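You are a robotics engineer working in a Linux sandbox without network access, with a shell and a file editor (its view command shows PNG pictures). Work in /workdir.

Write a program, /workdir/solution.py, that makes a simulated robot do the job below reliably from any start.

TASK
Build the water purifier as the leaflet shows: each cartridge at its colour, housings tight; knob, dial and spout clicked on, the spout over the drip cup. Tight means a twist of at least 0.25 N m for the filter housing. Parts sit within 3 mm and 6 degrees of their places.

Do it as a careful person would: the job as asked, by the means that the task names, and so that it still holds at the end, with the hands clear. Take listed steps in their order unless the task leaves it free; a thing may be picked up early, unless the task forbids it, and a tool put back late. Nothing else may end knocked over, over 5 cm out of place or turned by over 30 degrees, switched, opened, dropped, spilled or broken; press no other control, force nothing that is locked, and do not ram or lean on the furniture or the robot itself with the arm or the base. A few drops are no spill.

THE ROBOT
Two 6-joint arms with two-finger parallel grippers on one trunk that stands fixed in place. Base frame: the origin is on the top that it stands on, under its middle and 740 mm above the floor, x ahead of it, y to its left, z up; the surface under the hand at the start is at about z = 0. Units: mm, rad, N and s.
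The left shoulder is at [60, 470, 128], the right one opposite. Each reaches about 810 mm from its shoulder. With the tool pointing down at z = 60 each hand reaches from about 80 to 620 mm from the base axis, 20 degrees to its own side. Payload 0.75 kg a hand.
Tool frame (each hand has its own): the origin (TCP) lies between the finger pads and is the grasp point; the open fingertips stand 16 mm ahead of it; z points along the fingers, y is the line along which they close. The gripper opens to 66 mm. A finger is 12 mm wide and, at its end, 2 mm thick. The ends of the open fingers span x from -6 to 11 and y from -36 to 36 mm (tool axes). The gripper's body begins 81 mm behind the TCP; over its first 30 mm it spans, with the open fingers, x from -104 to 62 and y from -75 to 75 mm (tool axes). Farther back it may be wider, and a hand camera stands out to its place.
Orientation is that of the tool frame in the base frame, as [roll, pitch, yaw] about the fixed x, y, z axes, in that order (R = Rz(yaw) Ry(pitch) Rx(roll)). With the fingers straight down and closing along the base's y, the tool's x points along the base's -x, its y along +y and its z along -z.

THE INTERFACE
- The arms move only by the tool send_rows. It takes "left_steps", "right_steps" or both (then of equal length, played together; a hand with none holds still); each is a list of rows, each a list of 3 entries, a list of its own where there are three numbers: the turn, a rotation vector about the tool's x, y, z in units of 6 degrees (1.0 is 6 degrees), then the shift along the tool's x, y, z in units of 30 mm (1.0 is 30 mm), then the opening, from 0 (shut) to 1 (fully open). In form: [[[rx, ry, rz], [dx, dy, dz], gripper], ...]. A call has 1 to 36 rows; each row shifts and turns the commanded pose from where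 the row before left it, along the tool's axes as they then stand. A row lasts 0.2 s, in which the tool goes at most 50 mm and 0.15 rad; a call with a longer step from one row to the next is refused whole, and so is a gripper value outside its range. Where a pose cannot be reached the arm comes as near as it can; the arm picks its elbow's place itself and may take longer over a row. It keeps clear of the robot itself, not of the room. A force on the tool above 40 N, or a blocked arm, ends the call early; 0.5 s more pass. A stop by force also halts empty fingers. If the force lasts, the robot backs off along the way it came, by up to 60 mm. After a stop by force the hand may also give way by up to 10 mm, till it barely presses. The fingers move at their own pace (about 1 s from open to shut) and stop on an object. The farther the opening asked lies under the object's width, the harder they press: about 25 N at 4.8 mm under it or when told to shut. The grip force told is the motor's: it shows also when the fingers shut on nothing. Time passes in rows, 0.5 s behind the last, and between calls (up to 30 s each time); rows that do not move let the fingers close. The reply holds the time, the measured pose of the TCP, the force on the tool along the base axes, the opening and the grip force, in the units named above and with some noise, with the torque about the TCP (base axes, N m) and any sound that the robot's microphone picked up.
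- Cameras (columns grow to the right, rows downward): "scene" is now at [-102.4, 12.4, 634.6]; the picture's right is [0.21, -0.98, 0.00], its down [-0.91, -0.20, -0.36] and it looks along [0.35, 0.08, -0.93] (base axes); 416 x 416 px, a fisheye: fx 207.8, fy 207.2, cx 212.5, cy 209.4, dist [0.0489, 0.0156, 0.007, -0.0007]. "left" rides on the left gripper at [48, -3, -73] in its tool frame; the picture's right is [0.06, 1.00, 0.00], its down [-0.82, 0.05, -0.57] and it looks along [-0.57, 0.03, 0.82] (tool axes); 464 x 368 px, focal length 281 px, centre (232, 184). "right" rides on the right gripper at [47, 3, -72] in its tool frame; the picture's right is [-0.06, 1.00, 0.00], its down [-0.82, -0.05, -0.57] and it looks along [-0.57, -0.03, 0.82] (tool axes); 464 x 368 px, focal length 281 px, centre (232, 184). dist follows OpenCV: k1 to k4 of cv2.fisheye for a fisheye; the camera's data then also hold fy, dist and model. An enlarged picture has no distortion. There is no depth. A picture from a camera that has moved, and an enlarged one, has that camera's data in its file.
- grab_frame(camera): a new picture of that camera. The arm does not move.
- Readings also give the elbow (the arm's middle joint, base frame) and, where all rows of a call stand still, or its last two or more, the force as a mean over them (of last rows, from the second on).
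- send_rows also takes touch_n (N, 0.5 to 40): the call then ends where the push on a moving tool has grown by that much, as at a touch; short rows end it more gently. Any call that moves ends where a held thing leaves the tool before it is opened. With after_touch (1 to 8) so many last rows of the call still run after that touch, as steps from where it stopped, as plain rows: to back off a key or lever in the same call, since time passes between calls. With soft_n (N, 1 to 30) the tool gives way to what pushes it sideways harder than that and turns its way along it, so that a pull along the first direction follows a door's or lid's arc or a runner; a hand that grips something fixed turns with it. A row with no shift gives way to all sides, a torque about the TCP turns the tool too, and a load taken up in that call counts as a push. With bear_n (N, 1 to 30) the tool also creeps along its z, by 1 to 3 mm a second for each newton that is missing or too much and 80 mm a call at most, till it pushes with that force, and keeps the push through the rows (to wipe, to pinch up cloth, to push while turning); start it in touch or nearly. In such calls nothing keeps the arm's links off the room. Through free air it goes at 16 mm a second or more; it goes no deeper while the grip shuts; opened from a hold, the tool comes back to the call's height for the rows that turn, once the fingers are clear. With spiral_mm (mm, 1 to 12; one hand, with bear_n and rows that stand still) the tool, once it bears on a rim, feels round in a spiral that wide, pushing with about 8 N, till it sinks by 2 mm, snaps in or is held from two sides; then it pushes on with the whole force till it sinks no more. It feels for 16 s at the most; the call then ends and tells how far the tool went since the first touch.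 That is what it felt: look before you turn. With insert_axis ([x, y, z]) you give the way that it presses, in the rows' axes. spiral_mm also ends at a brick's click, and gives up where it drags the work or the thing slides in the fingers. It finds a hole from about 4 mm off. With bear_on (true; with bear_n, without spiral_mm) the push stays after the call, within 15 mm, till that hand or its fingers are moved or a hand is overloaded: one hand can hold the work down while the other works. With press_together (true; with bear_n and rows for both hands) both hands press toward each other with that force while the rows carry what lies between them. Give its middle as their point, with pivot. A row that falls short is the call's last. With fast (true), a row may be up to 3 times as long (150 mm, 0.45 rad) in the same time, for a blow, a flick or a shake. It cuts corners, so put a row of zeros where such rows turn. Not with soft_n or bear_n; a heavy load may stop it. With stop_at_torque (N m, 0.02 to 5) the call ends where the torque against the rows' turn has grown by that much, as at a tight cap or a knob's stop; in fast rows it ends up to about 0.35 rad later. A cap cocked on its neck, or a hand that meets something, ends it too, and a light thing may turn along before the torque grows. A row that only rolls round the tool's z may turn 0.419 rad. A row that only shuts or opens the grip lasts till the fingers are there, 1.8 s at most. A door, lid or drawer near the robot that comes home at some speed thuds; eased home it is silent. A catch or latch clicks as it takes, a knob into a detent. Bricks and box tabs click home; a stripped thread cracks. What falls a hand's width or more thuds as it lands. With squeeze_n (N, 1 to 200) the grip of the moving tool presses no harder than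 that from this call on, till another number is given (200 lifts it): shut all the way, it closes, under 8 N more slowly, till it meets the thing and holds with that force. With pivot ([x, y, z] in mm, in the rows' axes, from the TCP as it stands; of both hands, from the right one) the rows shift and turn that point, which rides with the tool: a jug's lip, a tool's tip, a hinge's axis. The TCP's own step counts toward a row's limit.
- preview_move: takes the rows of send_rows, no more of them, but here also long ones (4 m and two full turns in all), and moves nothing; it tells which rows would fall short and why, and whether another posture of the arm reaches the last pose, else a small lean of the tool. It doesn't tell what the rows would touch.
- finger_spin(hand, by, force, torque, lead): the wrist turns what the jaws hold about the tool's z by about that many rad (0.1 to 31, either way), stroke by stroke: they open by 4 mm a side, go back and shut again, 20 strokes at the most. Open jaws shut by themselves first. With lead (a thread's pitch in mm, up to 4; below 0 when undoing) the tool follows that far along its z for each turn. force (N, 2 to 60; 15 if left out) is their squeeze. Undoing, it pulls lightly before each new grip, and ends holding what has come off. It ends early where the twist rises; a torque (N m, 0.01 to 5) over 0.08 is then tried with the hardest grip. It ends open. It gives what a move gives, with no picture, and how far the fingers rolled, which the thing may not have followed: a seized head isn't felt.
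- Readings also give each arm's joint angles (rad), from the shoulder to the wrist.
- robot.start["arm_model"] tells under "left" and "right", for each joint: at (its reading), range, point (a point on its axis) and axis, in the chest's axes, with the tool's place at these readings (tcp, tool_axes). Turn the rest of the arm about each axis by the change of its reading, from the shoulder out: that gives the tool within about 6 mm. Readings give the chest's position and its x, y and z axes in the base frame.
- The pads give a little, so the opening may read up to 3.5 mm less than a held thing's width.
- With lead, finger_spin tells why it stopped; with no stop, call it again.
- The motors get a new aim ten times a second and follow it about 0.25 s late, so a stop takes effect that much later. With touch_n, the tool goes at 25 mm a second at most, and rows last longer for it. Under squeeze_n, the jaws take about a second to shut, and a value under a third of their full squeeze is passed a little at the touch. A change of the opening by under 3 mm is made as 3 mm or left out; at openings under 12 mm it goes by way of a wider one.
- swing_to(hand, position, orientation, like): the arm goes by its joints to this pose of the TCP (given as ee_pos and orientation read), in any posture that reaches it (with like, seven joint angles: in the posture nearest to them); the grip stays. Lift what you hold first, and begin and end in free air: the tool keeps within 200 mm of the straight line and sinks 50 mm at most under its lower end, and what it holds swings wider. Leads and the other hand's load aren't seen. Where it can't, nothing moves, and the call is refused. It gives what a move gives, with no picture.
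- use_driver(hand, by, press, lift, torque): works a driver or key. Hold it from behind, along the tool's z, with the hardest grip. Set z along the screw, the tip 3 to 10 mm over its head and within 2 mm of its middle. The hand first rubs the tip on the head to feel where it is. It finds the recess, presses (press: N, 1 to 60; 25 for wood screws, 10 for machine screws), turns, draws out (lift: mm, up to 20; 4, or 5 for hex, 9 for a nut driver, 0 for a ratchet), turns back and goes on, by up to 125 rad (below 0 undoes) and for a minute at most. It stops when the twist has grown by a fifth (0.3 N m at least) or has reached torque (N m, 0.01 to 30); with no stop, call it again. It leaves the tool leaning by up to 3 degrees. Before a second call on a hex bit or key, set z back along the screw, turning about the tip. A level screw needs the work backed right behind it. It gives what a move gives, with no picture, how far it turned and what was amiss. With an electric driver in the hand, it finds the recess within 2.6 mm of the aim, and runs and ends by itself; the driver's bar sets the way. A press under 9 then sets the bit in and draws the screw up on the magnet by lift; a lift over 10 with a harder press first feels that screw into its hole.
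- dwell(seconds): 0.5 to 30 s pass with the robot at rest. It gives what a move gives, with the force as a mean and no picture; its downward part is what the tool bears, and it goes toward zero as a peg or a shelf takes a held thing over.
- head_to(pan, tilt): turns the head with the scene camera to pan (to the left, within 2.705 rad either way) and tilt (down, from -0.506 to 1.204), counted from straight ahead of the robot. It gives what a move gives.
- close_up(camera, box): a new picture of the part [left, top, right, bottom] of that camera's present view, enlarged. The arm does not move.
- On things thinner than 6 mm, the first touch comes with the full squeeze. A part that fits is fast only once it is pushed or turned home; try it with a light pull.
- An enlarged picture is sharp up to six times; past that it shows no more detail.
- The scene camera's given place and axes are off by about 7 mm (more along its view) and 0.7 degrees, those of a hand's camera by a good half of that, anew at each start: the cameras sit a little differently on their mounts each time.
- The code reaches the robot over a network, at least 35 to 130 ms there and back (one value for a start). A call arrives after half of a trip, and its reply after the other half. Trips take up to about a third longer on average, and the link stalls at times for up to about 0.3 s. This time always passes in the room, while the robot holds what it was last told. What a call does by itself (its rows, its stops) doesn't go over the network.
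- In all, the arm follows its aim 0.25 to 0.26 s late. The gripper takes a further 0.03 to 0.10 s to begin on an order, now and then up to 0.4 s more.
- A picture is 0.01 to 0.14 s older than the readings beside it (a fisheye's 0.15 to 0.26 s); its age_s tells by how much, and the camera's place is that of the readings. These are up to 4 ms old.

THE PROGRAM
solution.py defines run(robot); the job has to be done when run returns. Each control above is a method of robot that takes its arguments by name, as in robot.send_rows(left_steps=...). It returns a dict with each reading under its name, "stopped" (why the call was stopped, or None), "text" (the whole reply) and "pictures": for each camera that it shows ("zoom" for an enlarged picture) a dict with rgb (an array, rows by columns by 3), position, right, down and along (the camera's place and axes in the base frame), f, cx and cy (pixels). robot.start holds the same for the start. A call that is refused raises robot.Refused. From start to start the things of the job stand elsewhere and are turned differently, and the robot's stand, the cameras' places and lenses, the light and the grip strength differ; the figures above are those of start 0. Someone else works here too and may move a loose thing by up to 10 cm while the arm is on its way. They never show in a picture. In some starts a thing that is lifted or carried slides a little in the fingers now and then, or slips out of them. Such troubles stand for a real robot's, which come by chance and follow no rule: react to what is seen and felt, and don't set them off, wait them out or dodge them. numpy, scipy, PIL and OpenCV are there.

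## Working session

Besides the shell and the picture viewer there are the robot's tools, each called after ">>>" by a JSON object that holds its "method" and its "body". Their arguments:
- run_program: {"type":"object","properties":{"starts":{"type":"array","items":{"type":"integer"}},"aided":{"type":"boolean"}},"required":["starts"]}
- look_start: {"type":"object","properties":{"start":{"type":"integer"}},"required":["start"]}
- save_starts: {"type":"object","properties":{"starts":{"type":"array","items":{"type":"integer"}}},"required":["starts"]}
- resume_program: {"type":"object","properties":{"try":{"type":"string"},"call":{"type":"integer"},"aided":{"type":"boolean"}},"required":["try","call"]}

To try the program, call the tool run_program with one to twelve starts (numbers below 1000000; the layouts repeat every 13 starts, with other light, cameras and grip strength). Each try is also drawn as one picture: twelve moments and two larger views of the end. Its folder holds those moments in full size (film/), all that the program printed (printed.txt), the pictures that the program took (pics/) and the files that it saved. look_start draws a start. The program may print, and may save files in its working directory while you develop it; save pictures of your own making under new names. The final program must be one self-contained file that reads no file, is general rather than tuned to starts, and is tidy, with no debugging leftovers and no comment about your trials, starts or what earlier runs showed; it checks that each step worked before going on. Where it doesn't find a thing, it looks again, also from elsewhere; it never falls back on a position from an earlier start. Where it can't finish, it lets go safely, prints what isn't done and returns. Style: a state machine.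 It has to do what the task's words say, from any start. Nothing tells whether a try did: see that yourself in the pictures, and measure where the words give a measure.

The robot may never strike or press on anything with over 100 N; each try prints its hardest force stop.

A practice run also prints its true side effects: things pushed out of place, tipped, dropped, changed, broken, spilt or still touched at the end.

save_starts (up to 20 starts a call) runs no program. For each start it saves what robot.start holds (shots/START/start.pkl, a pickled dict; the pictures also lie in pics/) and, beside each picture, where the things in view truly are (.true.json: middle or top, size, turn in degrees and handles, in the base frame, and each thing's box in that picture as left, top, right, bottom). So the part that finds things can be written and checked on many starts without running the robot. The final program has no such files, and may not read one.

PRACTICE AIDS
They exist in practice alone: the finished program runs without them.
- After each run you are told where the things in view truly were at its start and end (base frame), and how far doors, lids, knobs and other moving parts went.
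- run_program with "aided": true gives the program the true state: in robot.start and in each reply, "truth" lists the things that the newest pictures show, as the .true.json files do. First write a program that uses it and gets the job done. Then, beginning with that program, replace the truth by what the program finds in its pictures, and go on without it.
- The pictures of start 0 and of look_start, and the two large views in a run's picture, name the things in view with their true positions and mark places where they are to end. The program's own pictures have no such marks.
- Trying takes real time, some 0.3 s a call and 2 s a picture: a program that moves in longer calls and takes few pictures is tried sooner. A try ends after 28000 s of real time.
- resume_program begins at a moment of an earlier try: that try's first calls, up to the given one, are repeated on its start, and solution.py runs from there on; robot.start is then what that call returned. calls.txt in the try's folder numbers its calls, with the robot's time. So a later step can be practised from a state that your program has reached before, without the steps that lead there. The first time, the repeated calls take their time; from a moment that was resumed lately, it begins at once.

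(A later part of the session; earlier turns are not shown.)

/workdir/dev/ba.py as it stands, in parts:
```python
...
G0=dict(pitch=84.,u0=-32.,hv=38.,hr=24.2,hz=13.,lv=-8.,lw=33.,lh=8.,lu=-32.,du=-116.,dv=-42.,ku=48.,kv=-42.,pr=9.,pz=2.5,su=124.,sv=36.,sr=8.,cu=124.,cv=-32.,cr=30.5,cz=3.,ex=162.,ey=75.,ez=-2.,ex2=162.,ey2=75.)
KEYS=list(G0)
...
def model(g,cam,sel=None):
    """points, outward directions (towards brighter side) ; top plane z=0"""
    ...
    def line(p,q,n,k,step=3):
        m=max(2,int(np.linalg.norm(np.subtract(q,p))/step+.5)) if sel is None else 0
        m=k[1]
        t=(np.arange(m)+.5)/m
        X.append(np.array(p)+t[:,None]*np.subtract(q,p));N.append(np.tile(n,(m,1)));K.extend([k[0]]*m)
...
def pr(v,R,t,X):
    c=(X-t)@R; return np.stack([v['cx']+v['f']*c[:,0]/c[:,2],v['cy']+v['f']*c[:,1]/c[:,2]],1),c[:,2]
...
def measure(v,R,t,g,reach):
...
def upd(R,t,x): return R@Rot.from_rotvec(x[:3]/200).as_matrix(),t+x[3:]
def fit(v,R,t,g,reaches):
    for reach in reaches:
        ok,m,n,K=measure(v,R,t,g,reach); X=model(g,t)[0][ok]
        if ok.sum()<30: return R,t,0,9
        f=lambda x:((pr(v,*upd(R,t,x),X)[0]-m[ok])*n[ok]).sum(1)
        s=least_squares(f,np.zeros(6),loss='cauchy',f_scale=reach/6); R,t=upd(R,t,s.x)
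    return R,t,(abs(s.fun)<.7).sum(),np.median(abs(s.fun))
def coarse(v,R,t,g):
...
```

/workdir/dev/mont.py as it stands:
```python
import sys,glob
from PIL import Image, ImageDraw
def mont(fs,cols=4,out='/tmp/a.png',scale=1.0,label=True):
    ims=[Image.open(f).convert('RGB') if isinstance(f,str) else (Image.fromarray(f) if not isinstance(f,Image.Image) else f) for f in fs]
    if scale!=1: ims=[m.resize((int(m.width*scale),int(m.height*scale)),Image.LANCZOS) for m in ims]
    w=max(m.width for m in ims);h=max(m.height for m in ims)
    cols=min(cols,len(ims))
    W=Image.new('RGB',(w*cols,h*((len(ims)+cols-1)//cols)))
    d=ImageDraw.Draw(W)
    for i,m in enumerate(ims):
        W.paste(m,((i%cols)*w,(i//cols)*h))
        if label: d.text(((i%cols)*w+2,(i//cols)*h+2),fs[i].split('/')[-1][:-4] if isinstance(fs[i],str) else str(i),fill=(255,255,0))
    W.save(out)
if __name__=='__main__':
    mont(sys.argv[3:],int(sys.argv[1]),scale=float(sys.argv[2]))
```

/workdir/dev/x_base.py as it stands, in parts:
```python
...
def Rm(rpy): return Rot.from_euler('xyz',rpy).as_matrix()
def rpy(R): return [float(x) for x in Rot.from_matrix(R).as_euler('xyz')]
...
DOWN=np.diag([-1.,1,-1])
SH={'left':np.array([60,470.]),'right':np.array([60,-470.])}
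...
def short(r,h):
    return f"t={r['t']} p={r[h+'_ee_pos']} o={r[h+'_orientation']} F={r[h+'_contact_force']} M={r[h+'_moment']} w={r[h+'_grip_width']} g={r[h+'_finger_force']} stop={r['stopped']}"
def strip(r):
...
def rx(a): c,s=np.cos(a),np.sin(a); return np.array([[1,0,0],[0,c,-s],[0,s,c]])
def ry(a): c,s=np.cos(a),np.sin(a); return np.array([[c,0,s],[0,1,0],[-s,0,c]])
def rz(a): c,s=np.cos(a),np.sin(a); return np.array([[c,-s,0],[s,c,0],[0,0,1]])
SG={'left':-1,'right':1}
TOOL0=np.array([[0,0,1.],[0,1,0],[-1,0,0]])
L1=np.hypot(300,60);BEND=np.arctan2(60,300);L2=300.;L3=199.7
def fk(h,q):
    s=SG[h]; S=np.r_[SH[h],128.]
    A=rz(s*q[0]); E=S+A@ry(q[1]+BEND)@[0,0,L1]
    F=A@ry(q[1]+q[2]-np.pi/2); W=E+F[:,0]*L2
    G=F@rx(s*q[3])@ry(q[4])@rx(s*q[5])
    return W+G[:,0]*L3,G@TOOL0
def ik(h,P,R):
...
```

View /tmp/a.png

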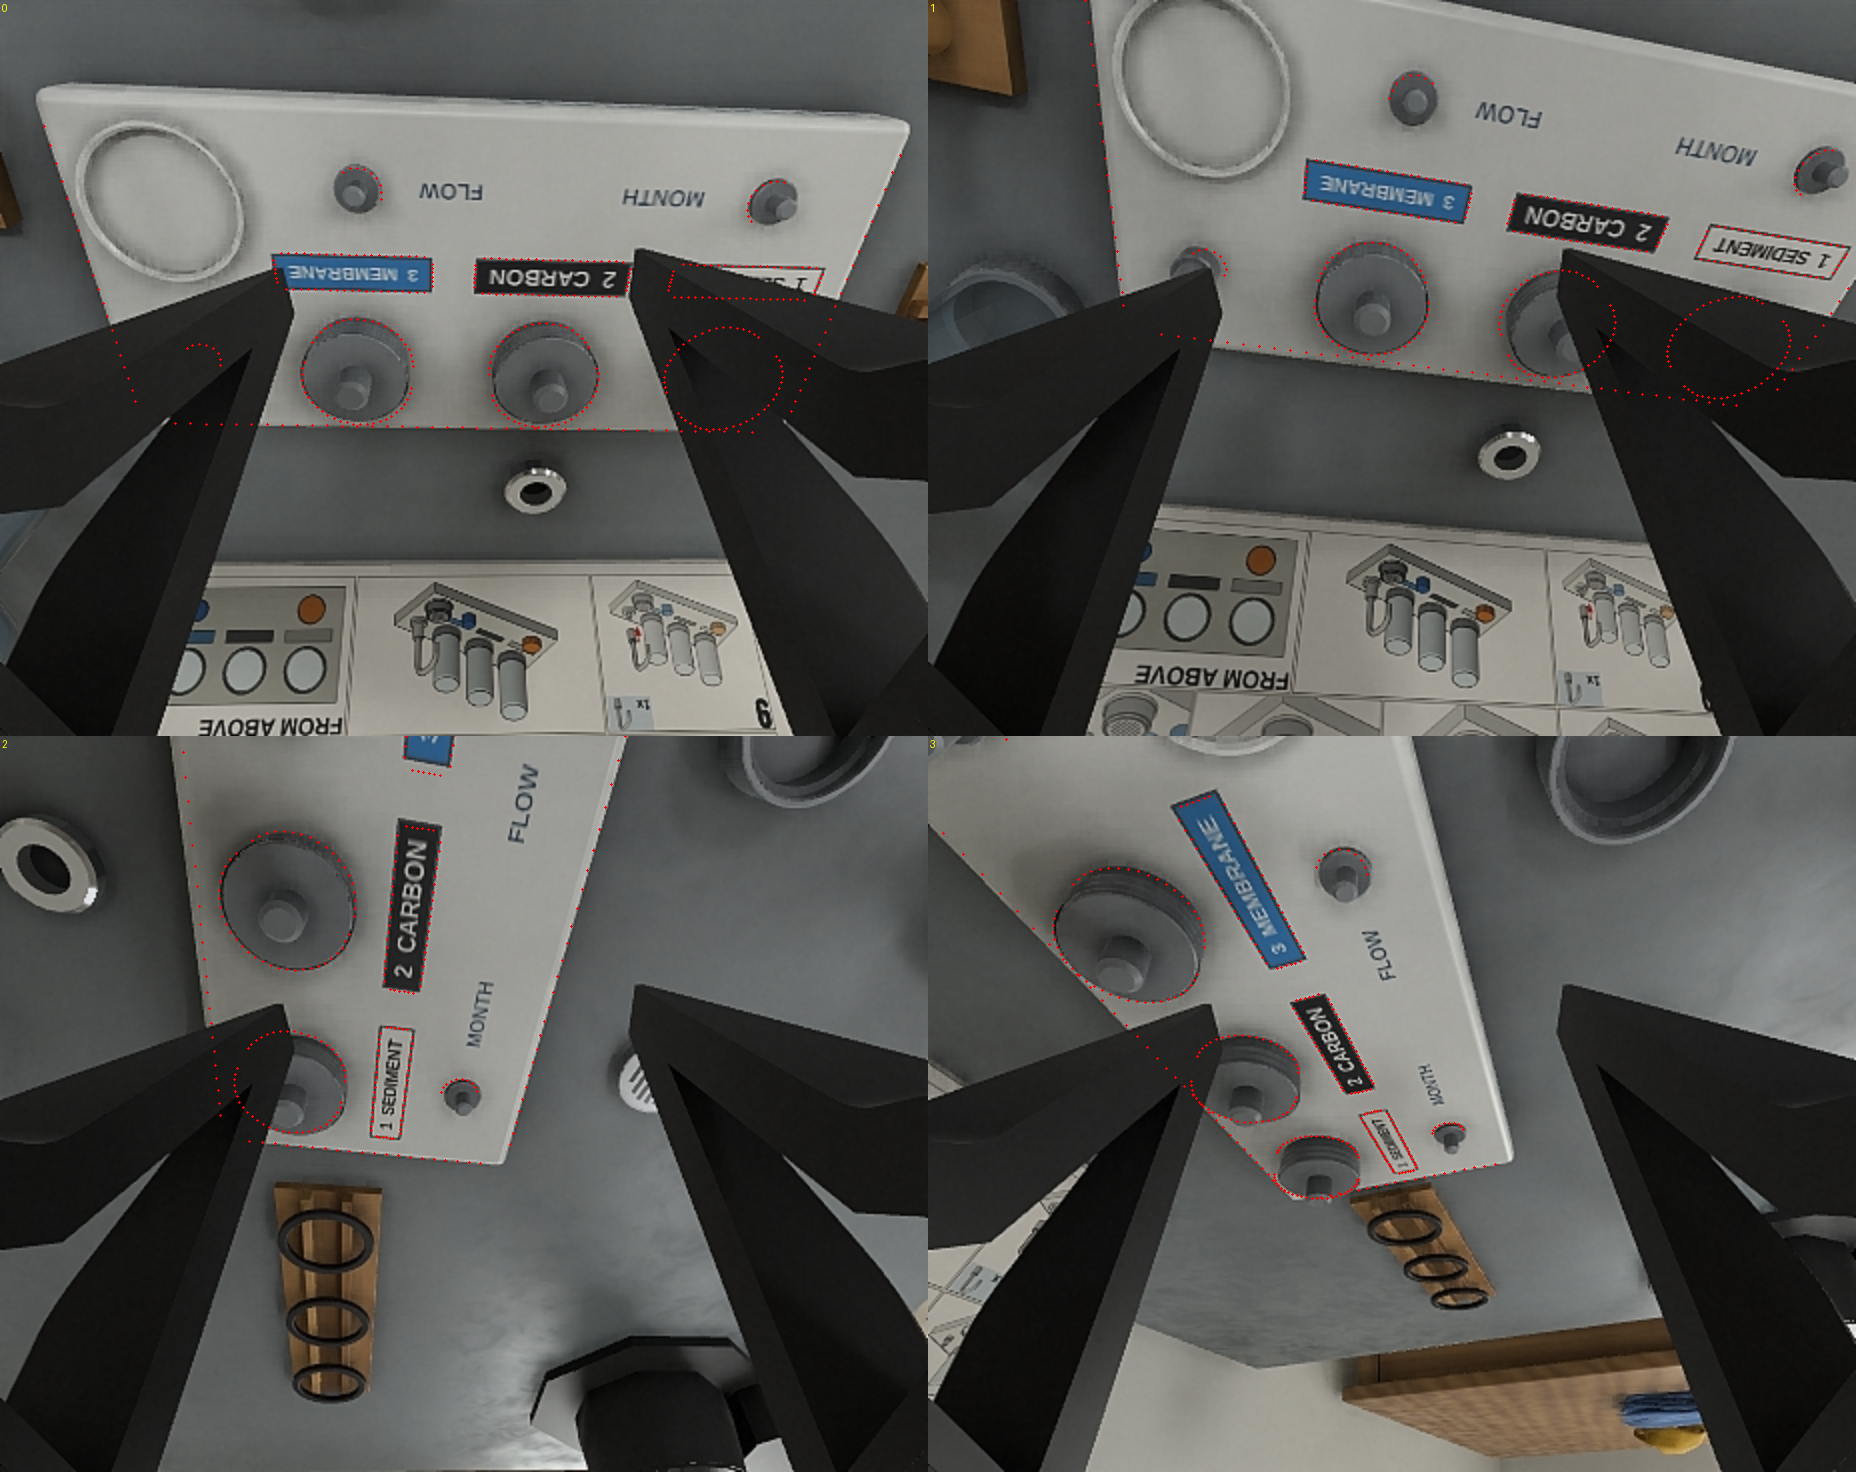

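```bash
cd /workdir; cat > dev/ba2.py <<'EOF'
from ba import *
V=pickle.load(open('/tmp/V.pkl','rb'))
g=dict(G0); g.update(su=127,sv=33,dv=-41,kv=-41,ku=49,du=-117)
FREE=[k for k in KEYS if k not in('ex','ex2','ey','ey2','pz','cu','cv','cr','cz')]
for it,reach in enumerate([8,6,6,5,4,3,3,2,2]):
    H=np.zeros((len(FREE),)*2);b=np.zeros(len(FREE));ns=[]
    for v in V:
        if it==3: v['R']=coarse(v,v['R'],v['t'],g)
        v['R'],v['t'],v['n'],e=fit(v,v['R'],v['t'],g,[reach,reach] if it!=3 else [10,8,6,5]); ns.append((v['n'],e))
        R,t=v['R'],v['t']; ok,m,n,K=measure(v,R,t,g,reach)
        if ok.sum()<80: continue
        def f(x):
            g2=dict(g)
            for k,d in zip(FREE,x[6:]): g2[k]+=d
            return ((pr(v,*upd(R,t,x[:6]),model(g2,t)[0][ok])[0]-m[ok])*n[ok]).sum(1)
        I=np.eye(6+len(FREE))*1e-4; r=f(I[0]*0); J=np.stack([(f(d)-r)/1e-4 for d in I],1)
        w=1/(1+(r/(reach/5))**2); A=J.T@(J*w[:,None]); c=J.T@(r*w)
        S=A[6:,:6]@np.linalg.inv(A[:6,:6]); H+=A[6:,6:]-S@A[:6,6:]; b+=c[6:]-S@c[:6]
    d=-np.linalg.solve(H+1e-3*np.eye(len(b)),b)
    for k,x in zip(FREE,d): g[k]+=x*(1.3 if it<7 else 1)
    print(np.mean(ns,0),{k:round(float(g[k]),2) for k in FREE})
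pickle.dump((V,g),open('/tmp/V2.pkl','wb'))
EOF
cd dev; time python3 ba2.py | tail -4
```

```text
[266.72   0.17] {'pitch': 84.68, 'u0': -31.23, 'hv': 35.1, 'hr': 23.37, 'hz': 14.92, 'lv': -8.51, 'lw': 33.07, 'lh': 7.91, 'lu': -31.09, 'du': -115.85, 'dv': -43.9, 'ku': 49.62, 'kv': -43.86, 'pr': 9.01, 'su': 128.03, 'sv': 34.88, 'sr': 9.17, 'ez': -1.84}
[266.63   0.17] {'pitch': 84.69, 'u0': -31.23, 'hv': 35.11, 'hr': 23.37, 'hz': 14.92, 'lv': -8.5, 'lw': 33.07, 'lh': 7.91, 'lu': -31.1, 'du': -115.86, 'dv': -43.89, 'ku': 49.62, 'kv': -43.85, 'pr': 9.01, 'su': 128.03, 'sv': 34.89, 'sr': 9.16, 'ez': -1.84}
[252.26   0.15] {'pitch': 84.7, 'u0': -31.24, 'hv': 35.14, 'hr': 23.39, 'hz': 14.89, 'lv': -8.49, 'lw': 33.08, 'lh': 7.92, 'lu': -31.1, 'du': -115.89, 'dv': -43.89, 'ku': 49.63, 'kv': -43.85, 'pr': 9.01, 'su': 128.05, 'sv': 34.89, 'sr': 9.16, 'ez': -1.82}
[252.79   0.15] {'pitch': 84.71, 'u0': -31.24, 'hv': 35.16, 'hr': 23.4, 'hz': 14.87, 'lv': -8.48, 'lw': 33.08, 'lh': 7.93, 'lu': -31.1, 'du': -115.9, 'dv': -43.88, 'ku': 49.64, 'kv': -43.85, 'pr': 9.02, 'su': 128.06, 'sv': 34.9, 'sr': 9.14, 'ez': -1.81}
real	0m32.894s
user	0m32.384s
sys	0m0.687s
```

```bash
cd /workdir; cat > dev/armfit.py <<'EOF'
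from ba import *
V,g=pickle.load(open('/tmp/V2.pkl','rb'))
def chain(h,q):
    s=SG[h]; S=np.r_[SH[h],128.]
    A=rz(s*q[0]); E=S+A@ry(q[1]+BEND)@[0,0,L1]
    F=A@ry(q[1]+q[2]-np.pi/2); W=E+F[:,0]*L2
    F2=F@rx(s*q[3]); G=F2@ry(q[4])@rx(s*q[5])
    pts=[S,S,E,W,W,W]; ax=[np.array([0,0,s*1.]),A[:,1],A[:,1],s*F[:,0],F2[:,1],s*G[:,0]]
    R=G@TOOL0;P=W+G[:,0]*L3
    ms=[(1,.79,S+.7*(E-S)),(2,.32,E+.35*(W-E)),(3,.41,E+.84*(W-E)),(4,.115,W+G[:,0]*47),(5,.42,P+R@[-24,0,-103]),(5,.17,P+R@[0,0,-55])]
    tau=np.array([sum(ax[j]@np.cross(c-pts[j],[0,0,-9.81e-3*m]) for k,m,c in ms if k>=j) for j in range(6)])
    return P,R,tau
for v in V:
    h=v['h'];r=v['r'];P=np.array(r[h+'_ee_pos']);R=Rm(r[h+'_orientation'])
    q=np.delete(r[h+'_joint angles'],2); v['q']=q; Pq,Rq,v['tau']=chain(h,q)
    v['qc']=ik(h,*r['cmd'])
    Rc=v['Rb']@v['R0']; v['mR']=Rq.T@Rc; v['mt']=Rq.T@(v['position']-Pq)
def res(x,vs,sc=84/84.7,feat=None):
    out=[]
    for v in vs:
        q=v['q']+x[:6]/100+x[16:22]*v['tau']/100
        if feat is not None: q=q+x[22:28]*feat(v)/100
        P,R=fk(v['h'],q)
        t=P+R@(v['mt']+x[6:9]); Rc=R@Rot.from_rotvec(x[9:12]/100).as_matrix()@v['mR']
        Rb=v['Rb']@rz(x[15]/100); tm=v['C']+x[12:15]+Rb@v['t']*sc; Rm_=Rb@v['R']
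        e=Rot.from_matrix(Rm_@Rc.T).as_rotvec()
        # position error taken at the middle of the view
        out.append(np.r_[tm-t+np.cross(e,Rc[:,2]*200),e*200])
    return np.array(out)
if __name__=='__main__':
  feats={'none':None,'cmd':lambda v:np.sign(v['qc']-v['q']),'sign':lambda v:np.tanh(v['tau']/.02)}
  for name,feat in feats.items():
    print('==',name)
    for run in ('004_start0','004_start2','004_start8'):
      for h in SH:
        vs=[v for v in V if v['run']==run and v['h']==h and v['n']>150 and v['qc'] is not None]
        sig=np.r_[[5]*6,[3]*3,[.5]*3,.5,.5,2,.5,[3]*6,[1]*6]
        s=least_squares(lambda x:np.r_[res(x,vs,feat=feat).ravel(),.5*x/sig],np.zeros(28),loss='soft_l1'); x=s.x
        e=res(x,vs,feat=feat)
        print(run[-1],h[0],len(vs),'rms',e.std(0),'off',x[:6],'cam',x[6:12],'z',x[14].round(1),'k',x[16:22],x[22:] if feat else '')
EOF
cd dev; time python3 armfit.py
```

```text
== none
0 l 18 rms [0.57 0.44 0.88 1.18 0.52 0.34] off [ 1.12  4.79 -1.62 -6.28  2.64  1.57] cam [ 2.31 -3.79 -6.84 -1.37 -0.74  0.03] z 0.2 k [-0.   -0.27  0.07 -2.27 -2.64 -0.1 ] 
0 r 12 rms [0.21 0.39 0.21 0.72 0.43 0.32] off [ 2.14 -3.04  2.53 -5.51 -1.81 -7.62] cam [ 4.09  1.39 -1.35  0.53 -0.31 -0.08] z 3.6 k [ 0.    0.05 -0.42  0.69  3.81 -0.4 ] 
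2 l 16 rms [0.45 0.39 0.39 0.36 0.82 0.2 ] off [-1.24  3.24  0.35 -0.05  2.34  1.18] cam [ 2.09 -3.43 -5.61  1.01 -1.24  0.03] z -2.6 k [-0.   -0.17 -0.31 -4.04 -1.35  0.28] 
2 r 13 rms [0.94 0.28 0.9  0.71 1.61 0.23] off [-1.76 -2.72  4.24  6.71 -2.67  2.33] cam [ 5.2   0.34 -6.17 -0.5  -0.39  0.  ] z -1.0 k [ 0.    0.23 -0.93 -0.05  1.62 -0.31] 
8 l 18 rms [0.27 0.4  0.66 1.39 0.41 0.3 ] off [ 1.92  1.68 -0.07 -4.74 -1.42  4.51] cam [-2.9  -1.29 -4.19 -0.7  -0.37 -0.02] z 0.4 k [-0.   -0.04  0.06 -0.36 -1.39 -0.24] 
8 r 10 rms [0.53 0.39 0.24 0.56 0.9  0.43] off [-1.6   0.32  1.31 -0.2   4.01 -0.17] cam [ 0.88 -4.22  6.85  0.08  0.35  0.04] z 0.8 k [ 0.   -0.07 -0.52  0.61  1.77 -0.44] 
== cmd
0 l 18 rms [0.55 0.43 0.88 1.18 0.5  0.33] off [ 1.13  4.67 -1.36 -6.27  2.72  1.61] cam [ 2.37 -3.82 -6.98 -1.38 -0.78  0.03] z 0.5 k [-0.   -0.27 -0.03 -1.2  -2.6  -0.03] [-0.02 -0.17  0.02  0.08 -0.01 -0.03]
0 r 12 rms [0.22 0.45 0.22 0.62 0.44 0.28] off [ 2.07 -2.9   2.63 -5.54 -1.76 -7.65] cam [ 4.18  1.81 -1.45  0.46 -0.25 -0.09] z 4.0 k [ 0.    0.04 -0.48 -0.    3.45 -0.28] [-0.01  0.11 -0.04  0.03 -0.17  0.  ]
2 l 16 rms [0.36 0.39 0.36 0.32 0.82 0.23] off [-1.28  2.83  0.89 -0.01  2.34  1.12] cam [ 1.52 -3.36 -5.53  0.99 -1.14  0.04] z -2.1 k [-0.   -0.15 -0.43 -5.37 -1.23  0.17] [ 0.11 -0.11  0.03  0.01  0.01  0.06]
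2 r 13 rms [0.89 0.35 0.8  0.67 1.57 0.3 ] off [-1.81 -2.67  6.24  6.84 -2.68  2.04] cam [ 4.9   0.42 -6.07 -0.49 -0.44 -0.  ] z -0.9 k [-0.    0.22 -1.45  0.18  1.89 -0.5 ] [-0.02  0.1   0.07 -0.15  0.06 -0.09]
8 l 18 rms [0.24 0.42 0.65 1.39 0.41 0.29] off [ 1.93  1.7  -0.52 -4.74 -1.4   4.54] cam [-2.81 -1.33 -4.25 -0.71 -0.4  -0.02] z 0.4 k [ 0.   -0.04  0.16 -0.08 -1.39 -0.13] [-0.03 -0.07 -0.02 -0.01  0.01 -0.03]
8 r 10 rms [0.49 0.41 0.26 0.53 0.9  0.36] off [-1.63  0.24  0.73 -0.18  3.95 -0.22] cam [ 0.79 -4.03  6.85  0.09  0.28  0.04] z 1.0 k [-0.   -0.06 -0.37  1.22  1.87 -0.42] [-0.05 -0.01  0.02  0.05 -0.15  0.05]
== sign
0 l 18 rms [0.55 0.43 0.87 1.2  0.53 0.34] off [ 1.13  4.81 -0.8  -6.28  2.49  1.57] cam [ 2.37 -3.78 -7.11 -1.38 -0.69  0.03] z 0.2 k [ 0.   -0.28 -0.16 -1.31 -2.87 -0.  ] [ 0.    0.17 -0.03 -0.11  0.11 -0.01]
0 r 12 rms [0.2  0.4  0.21 0.7  0.43 0.31] off [ 2.12 -2.95  2.42 -5.49 -1.33 -7.61] cam [ 4.12  1.48 -1.3   0.54 -0.3  -0.08] z 3.5 k [ 0.    0.05 -0.41  0.68  3.89 -0.07] [ 0.   -0.11  0.09 -0.01 -0.52 -0.29]
2 l 16 rms [0.45 0.38 0.38 0.36 0.82 0.19] off [-1.25  3.24  0.49 -0.04  2.12  1.2 ] cam [ 2.12 -3.45 -5.85  1.   -1.23  0.03] z -2.5 k [-0.   -0.18 -0.36 -1.87 -1.55  0.06] [ 0.    0.12  0.02 -0.18  0.23  0.35]
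2 r 13 rms [0.96 0.27 0.91 0.69 1.57 0.25] off [-1.77 -2.69  3.78  6.73 -2.26  2.29] cam [ 5.05  0.38 -6.02 -0.49 -0.46  0.  ] z -0.9 k [ 0.    0.24 -0.84 -1.14  1.73 -0.07] [ 0.   -0.1   0.14  0.14 -0.34 -0.31]
8 l 18 rms [0.28 0.43 0.66 1.34 0.4  0.28] off [ 1.91  1.45 -0.71 -4.75 -1.24  4.51] cam [-2.94 -1.3  -4.07 -0.69 -0.4  -0.02] z 0.6 k [ 0.   -0.02  0.24 -0.2  -1.18 -0.04] [ 0.    0.06 -0.03  0.02 -0.12 -0.21]
8 r 10 rms [0.52 0.41 0.24 0.55 0.86 0.41] off [-1.62  0.28  1.02 -0.17  3.93 -0.23] cam [ 0.59 -4.17  7.05  0.11  0.18  0.04] z 0.7 k [ 0.   -0.07 -0.44 -0.35  1.9  -0.1 ] [-0.    0.01  0.04  0.21  0.16 -0.5 ]
real	0m11.985s
user	0m12.063s
sys	0m0.096s
```

```bash
cd /workdir; cat > dev/sag.py <<'EOF'
from armfit import *
import matplotlib
EOF
python3 -c "import matplotlib" ; cat > dev/sag.py <<'EOF'
from armfit import *
def jac(h,q):
    P,R=fk(h,q);J=[]
    for j in range(6):
        d=np.zeros(6);d[j]=1e-5;P2,R2=fk(h,q+d);J.append(np.r_[(P2-P)/1e-2,Rot.from_matrix(R2@R.T).as_rotvec()/1e-5])
    return np.array(J).T
np.set_printoptions(precision=3)
for run in ('004_start0','004_start2','004_start8'):
  for h in SH:
    vs=[v for v in V if v['run']==run and v['h']==h and v['qc'] is not None]
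    qr=[ik(h,v['r'][h+'_ee_pos'],Rm(v['r'][h+'_orientation'])) for v in vs]
    vs=[v for v,q in zip(vs,qr) if q is not None]; qr=np.array([q for q in qr if q is not None])
    E=np.array([v['qc'] for v in vs])-qr
    T=np.array([v['tau'] for v in vs]); F=np.array([jac(h,v['q']).T@np.r_[v['r'][h+'_contact_force'],v['r'][h+'_moment']] for v in vs])
    print(run,h,'ik-read',(qr-[v['q'] for v in vs]).mean(0))
    if run[-1]=='8' or h=='left':
      for j in range(6):
        A=np.c_[T[:,j],F[:,j],np.ones(len(T))]; c=np.linalg.lstsq(A,E[:,j],rcond=1e-6)[0]
        print('  j',j,'e range',np.percentile(E[:,j],[0,100]),'tau',np.percentile(T[:,j],[0,100]),'F',np.percentile(F[:,j],[0,100]),'coef',c*100,'rms',(E[:,j]-A@c).std().round(4))
EOF
cd dev; python3 sag.py
```

```text
004_start0 left ik-read [-0.    -0.002  0.002  0.    -0.001  0.   ]
  j 0 e range [-0.008  0.009] tau [0. 0.] F [-0.555  0.587] coef [ 0.    -0.89   0.198] rms 0.0044
  j 1 e range [-0.033 -0.006] tau [2.679 7.988] F [-0.211  1.185] coef [-0.302  1.721 -0.86 ] rms 0.0077
  j 2 e range [-0.02   0.001] tau [3.287 3.621] F [-2.73   3.267] coef [ 2.358 -0.258 -9.089] rms 0.0028
  j 3 e range [-0.003  0.004] tau [-0.091  0.093] F [-0.324  0.367] coef [-0.522  0.362 -0.03 ] rms 0.0018
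  j 4 e range [-0.007  0.006] tau [-0.126  0.46 ] F [-1.933  2.628] coef [-0.863  0.069 -0.034] rms 0.0024
  j 5 e range [-0.012  0.009] tau [-0.006  0.007] F [-0.13   0.121] coef [ 2.729 -6.931 -0.03 ] rms 0.0031
004_start0 right ik-read [ 0.    -0.002  0.004  0.    -0.002  0.001]
004_start2 left ik-read [ 0.    -0.002  0.003  0.001 -0.002  0.001]
  j 0 e range [-0.005  0.008] tau [0. 0.] F [-0.497  0.362] coef [ 0.    -0.834  0.133] rms 0.0036
  j 1 e range [-0.034 -0.004] tau [3.648 8.281] F [-1.089  1.672] coef [ 0.053  1.064 -2.67 ] rms 0.0058
  j 2 e range [-0.028  0.005] tau [3.283 3.617] F [-3.496  3.223] coef [  4.59   -0.193 -16.855] rms 0.0051
  j 3 e range [-0.009  0.003] tau [-0.089  0.092] F [-0.314  0.262] coef [ 0.541  0.178 -0.089] rms 0.0029
  j 4 e range [-0.015  0.009] tau [0.01  0.457] F [-3.106  2.777] coef [-2.638  0.021  0.256] rms 0.0047
  j 5 e range [-0.01  0.01] tau [-0.006  0.006] F [-0.136  0.111] coef [-96.404  -6.289  -0.08 ] rms 0.0033
004_start2 right ik-read [ 0.    -0.002  0.003 -0.    -0.002  0.001]
004_start8 left ik-read [ 0.    -0.002  0.002 -0.    -0.001  0.001]
  j 0 e range [-0.007  0.006] tau [0. 0.] F [-0.498  0.434] coef [ 0.    -1.21   0.017] rms 0.0029
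  j 1 e range [-0.032 -0.003] tau [2.437 7.766] F [-0.241  1.263] coef [ 0.232 -0.547 -2.693] rms 0.0086
  j 2 e range [-0.024  0.001] tau [3.29  3.637] F [-2.071  2.956] coef [ 1.288 -0.247 -5.343] rms 0.0036
  j 3 e range [-0.004  0.003] tau [-0.093  0.093] F [-0.286  0.377] coef [ 0.252  0.352 -0.016] rms 0.0017
  j 4 e range [-0.012  0.01 ] tau [-0.128  0.459] F [-1.686  2.049] coef [-1.356  0.022 -0.012] rms 0.0039
  j 5 e range [-0.01   0.008] tau [-0.006  0.007] F [-0.084  0.131] coef [34.991 -8.261  0.081] rms 0.0028
004_start8 right ik-read [-0.    -0.002  0.003 -0.    -0.002  0.001]
  j 0 e range [-0.006  0.005] tau [0. 0.] F [-0.858  0.424] coef [ 0.    -0.546  0.038] rms 0.0037
  j 1 e range [-0.037 -0.009] tau [5.898 8.231] F [-1.505  1.961] coef [ 0.598  0.42  -6.481] rms 0.0045
  j 2 e range [-0.019  0.006] tau [3.389 3.675] F [-3.134  3.513] coef [-3.183 -0.342 10.509] rms 0.0032
  j 3 e range [-0.001  0.006] tau [-0.076  0.087] F [-0.2  0.1] coef [-0.919 -0.486  0.149] rms 0.0018
  j 4 e range [-0.008  0.003] tau [0.026 0.455] F [-2.23   2.843] coef [ 0.641  0.147 -0.39 ] rms 0.0026
  j 5 e range [-0.01  0.01] tau [-0.005  0.011] F [-0.103  0.123] coef [-48.795  -6.741   0.033] rms 0.0028Traceback (most recent call last):
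  File "<string>", line 1, in <module>
    import matplotlib
ModuleNotFoundError: No module named 'matplotlib'
```

```bash
cd /workdir; sed -i 's/L1=np.hypot(300,60);BEND=np.arctan2(60,300)/L1=np.hypot(300,59.55);BEND=np.arctan2(59.55,300)/' dev/x_base.py; cat dev/x_base.py > solution.py; cat >> solution.py <<'EOF'
def run(robot):
    log=[]
    for h,P,tilt in (('right',[250,-200,200],0),('right',[330,20,130],0),('left',[330,-100,170],0.6)):
        if h=='right': robot.swing_to(hand='left',position=[300,400,300],orientation=[3.1416,0,3.1416])
        else: robot.swing_to(hand='right',position=[300,-400,300],orientation=[3.1416,0,3.1416])
        P=np.array(P,float); d=P[:2]-SH[h]; R=rz(np.arctan2(d[1],d[0]))@ry(-tilt)@DOWN
        r=robot.swing_to(hand=h,position=list(P),orientation=rpy(R)); q=ik(h,P,R)
        seq=[0,0,1,1,1,1,1,1,1,1,0,0,-1,-1,-1,-1,-1,-1,-1,-1,0,0,4,4,0,-8,0,8,0]
        for s in seq:
            log.append((h,q.copy(),{k:v for k,v in r.items() if k!='pictures'}))
            q=q+s*np.array([.004,-.004,.004,.004,.004,.004]); P2,R2=fk(h,q)
            row=[list(Rot.from_matrix(R.T@R2).as_rotvec()/np.radians(6)),list(R.T@(P2-P)/30),1]; P,R=P2,R2
            r=robot.send_rows(**{h+'_steps':[row]})
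    pics=[]
    for h in ('left','right'):
        robot.swing_to(hand=h,position=[300,250*-SG[h],250],orientation=[3.1416,0,3.1416])
        for op in (1,.75,.5,.25,0,1):
            r=robot.send_rows(**{h+'_steps':[[[0,0,0],[0,0,0],op]]})
            pics.append((h,r,robot.grab_frame(camera=h)))
    pickle.dump((log,pics),open('log.pkl','wb'))
EOF
```

```text
(no output)
```

>>> {"method": "run_program", "body": {"starts": [8,15]}}

```text
start 8: the program ran to its end; ended at 92 s after 119 calls; force stops 0; side effects: none; picture: runs/008_start8/film.png
truly, at the start (base frame, mm): purifier base middle [265.0, 42.0, 28.0], turned -179.0 degrees; sealing ring middle [303.0, 270.0, 17.0], turned -61.0 degrees; sediment cartridge middle [181.0, -259.0, 48.0], turned -74.0 degrees; sealing ring middle [259.0, 348.0, 17.0], turned -61.0 degrees; carbon cartridge middle [310.0, -446.0, 48.0], turned 37.0 degrees; sealing ring middle [215.0, 427.0, 17.0], turned -61.0 degrees; membrane cartridge middle [257.0, -288.0, 48.0], turned -115.0 degrees; spout collar middle [217.0, 168.0, 5.0], turned -49.0 degrees; drip cup middle [215.0, -374.0, 11.0], turned 154.0 degrees; drip grille middle [396.0, 353.0, 5.0], turned -85.0 degrees; filter housing middle [383.0, -158.0, 29.0], turned -57.0 degrees; filter housing middle [429.0, -303.0, 29.0], turned 160.0 degrees; filter housing middle [444.0, -401.0, 57.0], turned -96.0 degrees; swan-neck spout middle [251.0, -159.0, 73.0], turned -117.0 degrees; flow knob middle [281.0, -84.0, 10.0], turned 46.0 degrees; month dial middle [127.0, -136.0, 7.0], turned 40.0 degrees
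truly, at the end (base frame, mm): purifier base middle [265.0, 42.0, 28.0], turned -179.0 degrees; sealing ring middle [303.0, 270.0, 17.0], turned -61.0 degrees; sediment cartridge middle [181.0, -259.0, 48.0], turned -74.0 degrees; sealing ring middle [259.0, 348.0, 17.0], turned -61.0 degrees; carbon cartridge middle [310.0, -446.0, 48.0], turned 37.0 degrees; sealing ring middle [215.0, 427.0, 17.0], turned -61.0 degrees; membrane cartridge middle [257.0, -288.0, 48.0], turned -115.0 degrees; spout collar middle [217.0, 168.0, 5.0], turned -49.0 degrees; drip cup middle [215.0, -374.0, 11.0], turned 154.0 degrees; drip grille middle [396.0, 353.0, 5.0], turned -85.0 degrees; filter housing middle [383.0, -158.0, 29.0], turned -57.0 degrees; filter housing middle [429.0, -303.0, 29.0], turned 160.0 degrees; filter housing middle [444.0, -401.0, 57.0], turned -96.0 degrees; swan-neck spout middle [251.0, -159.0, 73.0], turned -117.0 degrees; flow knob middle [281.0, -84.0, 10.0], turned 46.0 degrees; month dial middle [127.0, -136.0, 7.0], turned 40.0 degrees

start 15: the program ran to its end; ended at 92 s after 119 calls; force stops 0; side effects: none; picture: runs/008_start15/film.png
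truly, at the start (base frame, mm): purifier base middle [301.0, -6.0, 28.0], turned -94.0 degrees; sealing ring middle [339.0, 240.0, 17.0], turned -92.0 degrees; sediment cartridge middle [306.0, -378.0, 48.0], turned -127.0 degrees; sealing ring middle [343.0, 330.0, 17.0], turned -92.0 degrees; carbon cartridge middle [278.0, -508.0, 48.0], turned -112.0 degrees; sealing ring middle [346.0, 419.0, 17.0], turned -92.0 degrees; membrane cartridge middle [378.0, -318.0, 48.0], turned 9.0 degrees; spout collar middle [437.0, 26.0, 5.0], turned 36.0 degrees; drip cup middle [158.0, -49.0, 11.0], turned -156.0 degrees; drip grille middle [160.0, 108.0, 5.0], turned -17.0 degrees; filter housing middle [368.0, -227.0, 57.0], turned -88.0 degrees; filter housing middle [486.0, -342.0, 29.0], turned 0.0 degrees; filter housing middle [524.0, -465.0, 29.0], turned 176.0 degrees; swan-neck spout middle [210.0, -223.0, 73.0], turned -97.0 degrees; flow knob middle [335.0, -463.0, 10.0], turned -86.0 degrees; month dial middle [85.0, -239.0, 7.0], turned -165.0 degrees
truly, at the end (base frame, mm): purifier base middle [301.0, -6.0, 28.0], turned -94.0 degrees; sealing ring middle [339.0, 240.0, 17.0], turned -92.0 degrees; sediment cartridge middle [306.0, -378.0, 48.0], turned -127.0 degrees; sealing ring middle [343.0, 330.0, 17.0], turned -92.0 degrees; carbon cartridge middle [278.0, -508.0, 48.0], turned -112.0 degrees; sealing ring middle [346.0, 419.0, 17.0], turned -92.0 degrees; membrane cartridge middle [378.0, -318.0, 48.0], turned 9.0 degrees; spout collar middle [437.0, 26.0, 5.0], turned 36.0 degrees; drip cup middle [158.0, -49.0, 11.0], turned -156.0 degrees; drip grille middle [160.0, 108.0, 5.0], turned -17.0 degrees; filter housing middle [368.0, -227.0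, 57.0], turned -88.0 degrees; filter housing middle [486.0, -342.0, 29.0], turned 0.0 degrees; filter housing middle [524.0, -465.0, 29.0], turned 176.0 degrees; swan-neck spout middle [210.0, -223.0, 73.0], turned -97.0 degrees; flow knob middle [335.0, -463.0, 10.0], turned -86.0 degrees; month dial middle [85.0, -239.0, 7.0], turned -165.0 degrees
```

```bash
cd /workdir; cat > dev/play.py <<'EOF'
import pickle,sys,numpy as np,cv2,glob
sys.path.insert(0,'/workdir/dev')
from x_base import *
np.set_printoptions(precision=1,suppress=True,linewidth=250)
L=[pickle.load(open(f,'rb'))[0] for f in sorted(glob.glob('runs/008*/log.pkl'))]
for i in range(29):
    row=[]
    for log,k in ((L[0],0),(L[0],29),(L[0],58),(L[1],29)):
        h,q,r=log[i+k]; qr=ik(h,r[h+'_ee_pos'],Rm(r[h+'_orientation']))
        row.append(' '.join(f'{x:4.0f}' for x in (q-qr)*1000))
    print(f"{(L[0][i][1][0]-L[0][0][1][0])*1000:3.0f}",' | '.join(row))
EOF
python3 dev/play.py
```

```text
  0    7   -6   -1   -1   -2   -6 |    6  -17   -1   -4  -12   -6 |   -2   -7  -20   -1   -8   -4 |    6   -5  -29   -4    6   -6
  0    7   -5   -5   -1    1   -6 |    6  -15   -4   -4   -9   -6 |   -2   -8  -18   -1   -9   -4 |    6   -3  -32   -4    9   -6
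  0    7   -6   -4   -0   -1   -5 |    6  -16   -2   -4   -9   -6 |   -2   -8  -20   -1   -6   -4 |    6   -4  -30   -4    8   -4
  4    4  -10   -4    5    3   -2 |    7  -18  -10    0    2   -1 |    1  -14  -13    3   -2   -0 |    6   -9  -22    0    4   -1
  8    5  -13   -3    7    4    2 |    9  -19  -28    0   15    2 |    5  -17  -10    4    0    3 |    4  -17  -19    4    8    3
 12    7  -18    3    3   -6    5 |    8  -27   -5    1   -7    5 |    2  -21   -6    8    4   -1 |    7  -21  -20    4   10    3
 16    4  -22    2    4   -2    2 |    6  -30   -1    5   -3    6 |    0  -26   -4    9   -1   -3 |    4  -24  -14    5   -2    5
 20    6  -22    0    4   -1    2 |    6  -30   -9    2    7    5 |    0  -29   -2   12   -3   -5 |    7  -28   -9    1   -3    6
 24    5  -18   -1    7    1    1 |    5  -30  -22    5   15    4 |    3  -33   -2    7   -1   -3 |    4  -31  -17    5   10    6
 28    3  -19   -2    7    1   -0 |    6  -35  -12    3    1    2 |    5  -38   -1   -3   -0   -1 |    7  -36   -9   -0    1    6
 32    4  -20   -0    8   -0    1 |    4  -35   -9    3   -2   -1 |    3  -37   -8    0    2    4 |    5  -31  -15    3    7    5
 32    4  -20   -1    8   -0    1 |    4  -36   -0    2   -9    1 |    3  -37   -6    1   -3    3 |    5  -28  -19    3    3    4
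 32    4  -21    0    8   -2    2 |    4  -36    0    2  -10    1 |    3  -37   -6    1   -4    2 |    5  -28  -19    3    3    4
 28   -1  -16   -5    4   -4   -4 |    0  -32   -2   -1  -11   -3 |   -1  -33  -11    2   -9    0 |    1  -22  -16   -1   -3    0
 24   -5  -12  -10   -0   -3   -6 |   -4  -25  -10   -1   -8   -8 |   -5  -27  -16    0   -1   -7 |   -3  -18  -16   -0   -3   -3
 20   -2   -8  -14   -6   -2   -2 |   -8  -22  -11   -0   -3   -9 |   -5  -23  -18   -5   -2   -3 |   -7  -16   -8   -2   -7   -6
 16   -6   -4  -17   -1   -5   -6 |   -5  -19   -7    0   -7   -7 |   -5  -20  -15   -4   -9   -2 |   -7  -14  -13    2    6   -5
 12   -5   -5  -17   -4   -4   -4 |   -8  -16  -10   -0   -4   -5 |   -6  -16  -19   -5    2   -3 |   -5  -15   -8   -2   -7   -3
  8   -7   -3  -20   -3    1   -7 |   -5  -12  -14   -5   -4   -1 |   -8  -13  -15    6   -2   -3 |   -5  -13  -11   -6   -8   -3
  4   -6   -5  -15   -4   -2   -5 |   -7  -10  -16   -2    2    0 |   -6  -15   -9    3  -10   -8 |   -5  -12  -10   -2    2   -2
  0   -6   -3  -18   -2   -0   -4 |   -6  -12   -9   -6   -3   -3 |   -4  -11  -13   -4   -3   -2 |   -5   -4  -24    0    4   -4
  0   -6   -3  -18   -2   -0   -4 |   -5  -14   -6   -6   -4   -3 |   -4  -11  -13   -1   -3   -4 |   -5   -4  -23    0    3   -4
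  0   -6   -3  -17   -2   -1   -4 |   -5  -15   -4   -6   -5   -3 |   -5  -11  -12    1   -3   -6 |   -5   -5  -22    0    3   -4
 16    4  -17   -8    5    5    7 |    9  -26   -3    3   -1    8 |    3  -28  -10    2    6    2 |    6  -28  -14    2    9    5
 32    4  -23    3    4   -5    7 |    3  -43    8    2   -6    4 |    3  -37   -3    3   -2    2 |    1  -27  -22    2    7    0
 32    4  -23    2    4   -4    7 |    3  -43   10    2   -7    3 |    3  -37   -3    3   -4    2 |    1  -27  -21    0    6    2
  0    2   -4  -17   -4   -4    2 |   -6  -20    3   -4  -13  -13 |   -1  -11  -12   -3  -11   -4 |   -3   -3  -27   -2    4   -6
  0    2   -4  -15   -4   -3    2 |   -4  -21    3   -4  -12  -11 |    0  -11  -14   -0   -7   -2 |   -2   -4  -24   -2    6   -6
 32    9  -30    8    8    0   11 |    1  -35   -8    1    6    2 |    2  -44   12    2   -7    8 |   -3  -40    5    5    1    4
```

```bash
cd /workdir; cat > dev/fing.py <<'EOF'
import pickle,sys,numpy as np,cv2,glob
sys.path.insert(0,'/workdir/dev')
from x_base import *
from mont import mont
np.set_printoptions(precision=2,suppress=True,linewidth=250)
pics=pickle.load(open('runs/008_start8/log.pkl','rb'))[1]
out=[]
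for h,r,g in pics[6:11:2]:
    p=g['pictures'][h]; print(r[h+'_grip_width'],r['t'])
    im=p['rgb'][90:330,72:392]; im=(255*(im/255.)**0.6).astype('u1'); im=cv2.resize(im,None,fx=2,fy=2,interpolation=cv2.INTER_CUBIC)
    for x in range(80,392,40): cv2.putText(im,str(x),((x-72)*2,470),0,.35,(255,0,0)); cv2.line(im,((x-72)*2,0),((x-72)*2,480),(255,255,0))
    for y in range(100,330,40): cv2.putText(im,str(y),(0,(y-90)*2),0,.35,(255,0,0)); cv2.line(im,(0,(y-90)*2),(640,(y-90)*2),(255,255,0))
    out.append(im)
mont(out,3)
for h,r,g in pics[::6]:
    p=g['pictures'][h];R=Rm(r[h+'_orientation']);print(R.T@(p['position']-r[h+'_ee_pos']),(R.T@np.stack([p['right'],p['down'],p['along']],1)).T.ravel()*100)
print([(r[h+'_grip_width'],r['t']) for h,r,g in pics])
EOF
python3 dev/fing.py
```

```text
66.0 86.0
33.0 88.0
0.0 90.2
[ 47.97  -3.84 -73.5 ] [  6.07  99.82  -0.14 -81.61   4.88 -57.59 -57.48   3.61  81.76]
[ 48.36   2.85 -71.85] [ -5.92  99.83  -0.07 -81.61  -4.88 -57.61 -57.51  -3.36  81.74]
[(66.0, 78.1), (50.0, 79.1), (33.0, 80.1), (17.0, 81.1), (0.0, 82.3), (66.0, 83.9), (66.0, 86.0), (50.0, 87.0), (33.0, 88.0), (17.0, 89.0), (0.0, 90.2), (66.0, 91.8)]
```

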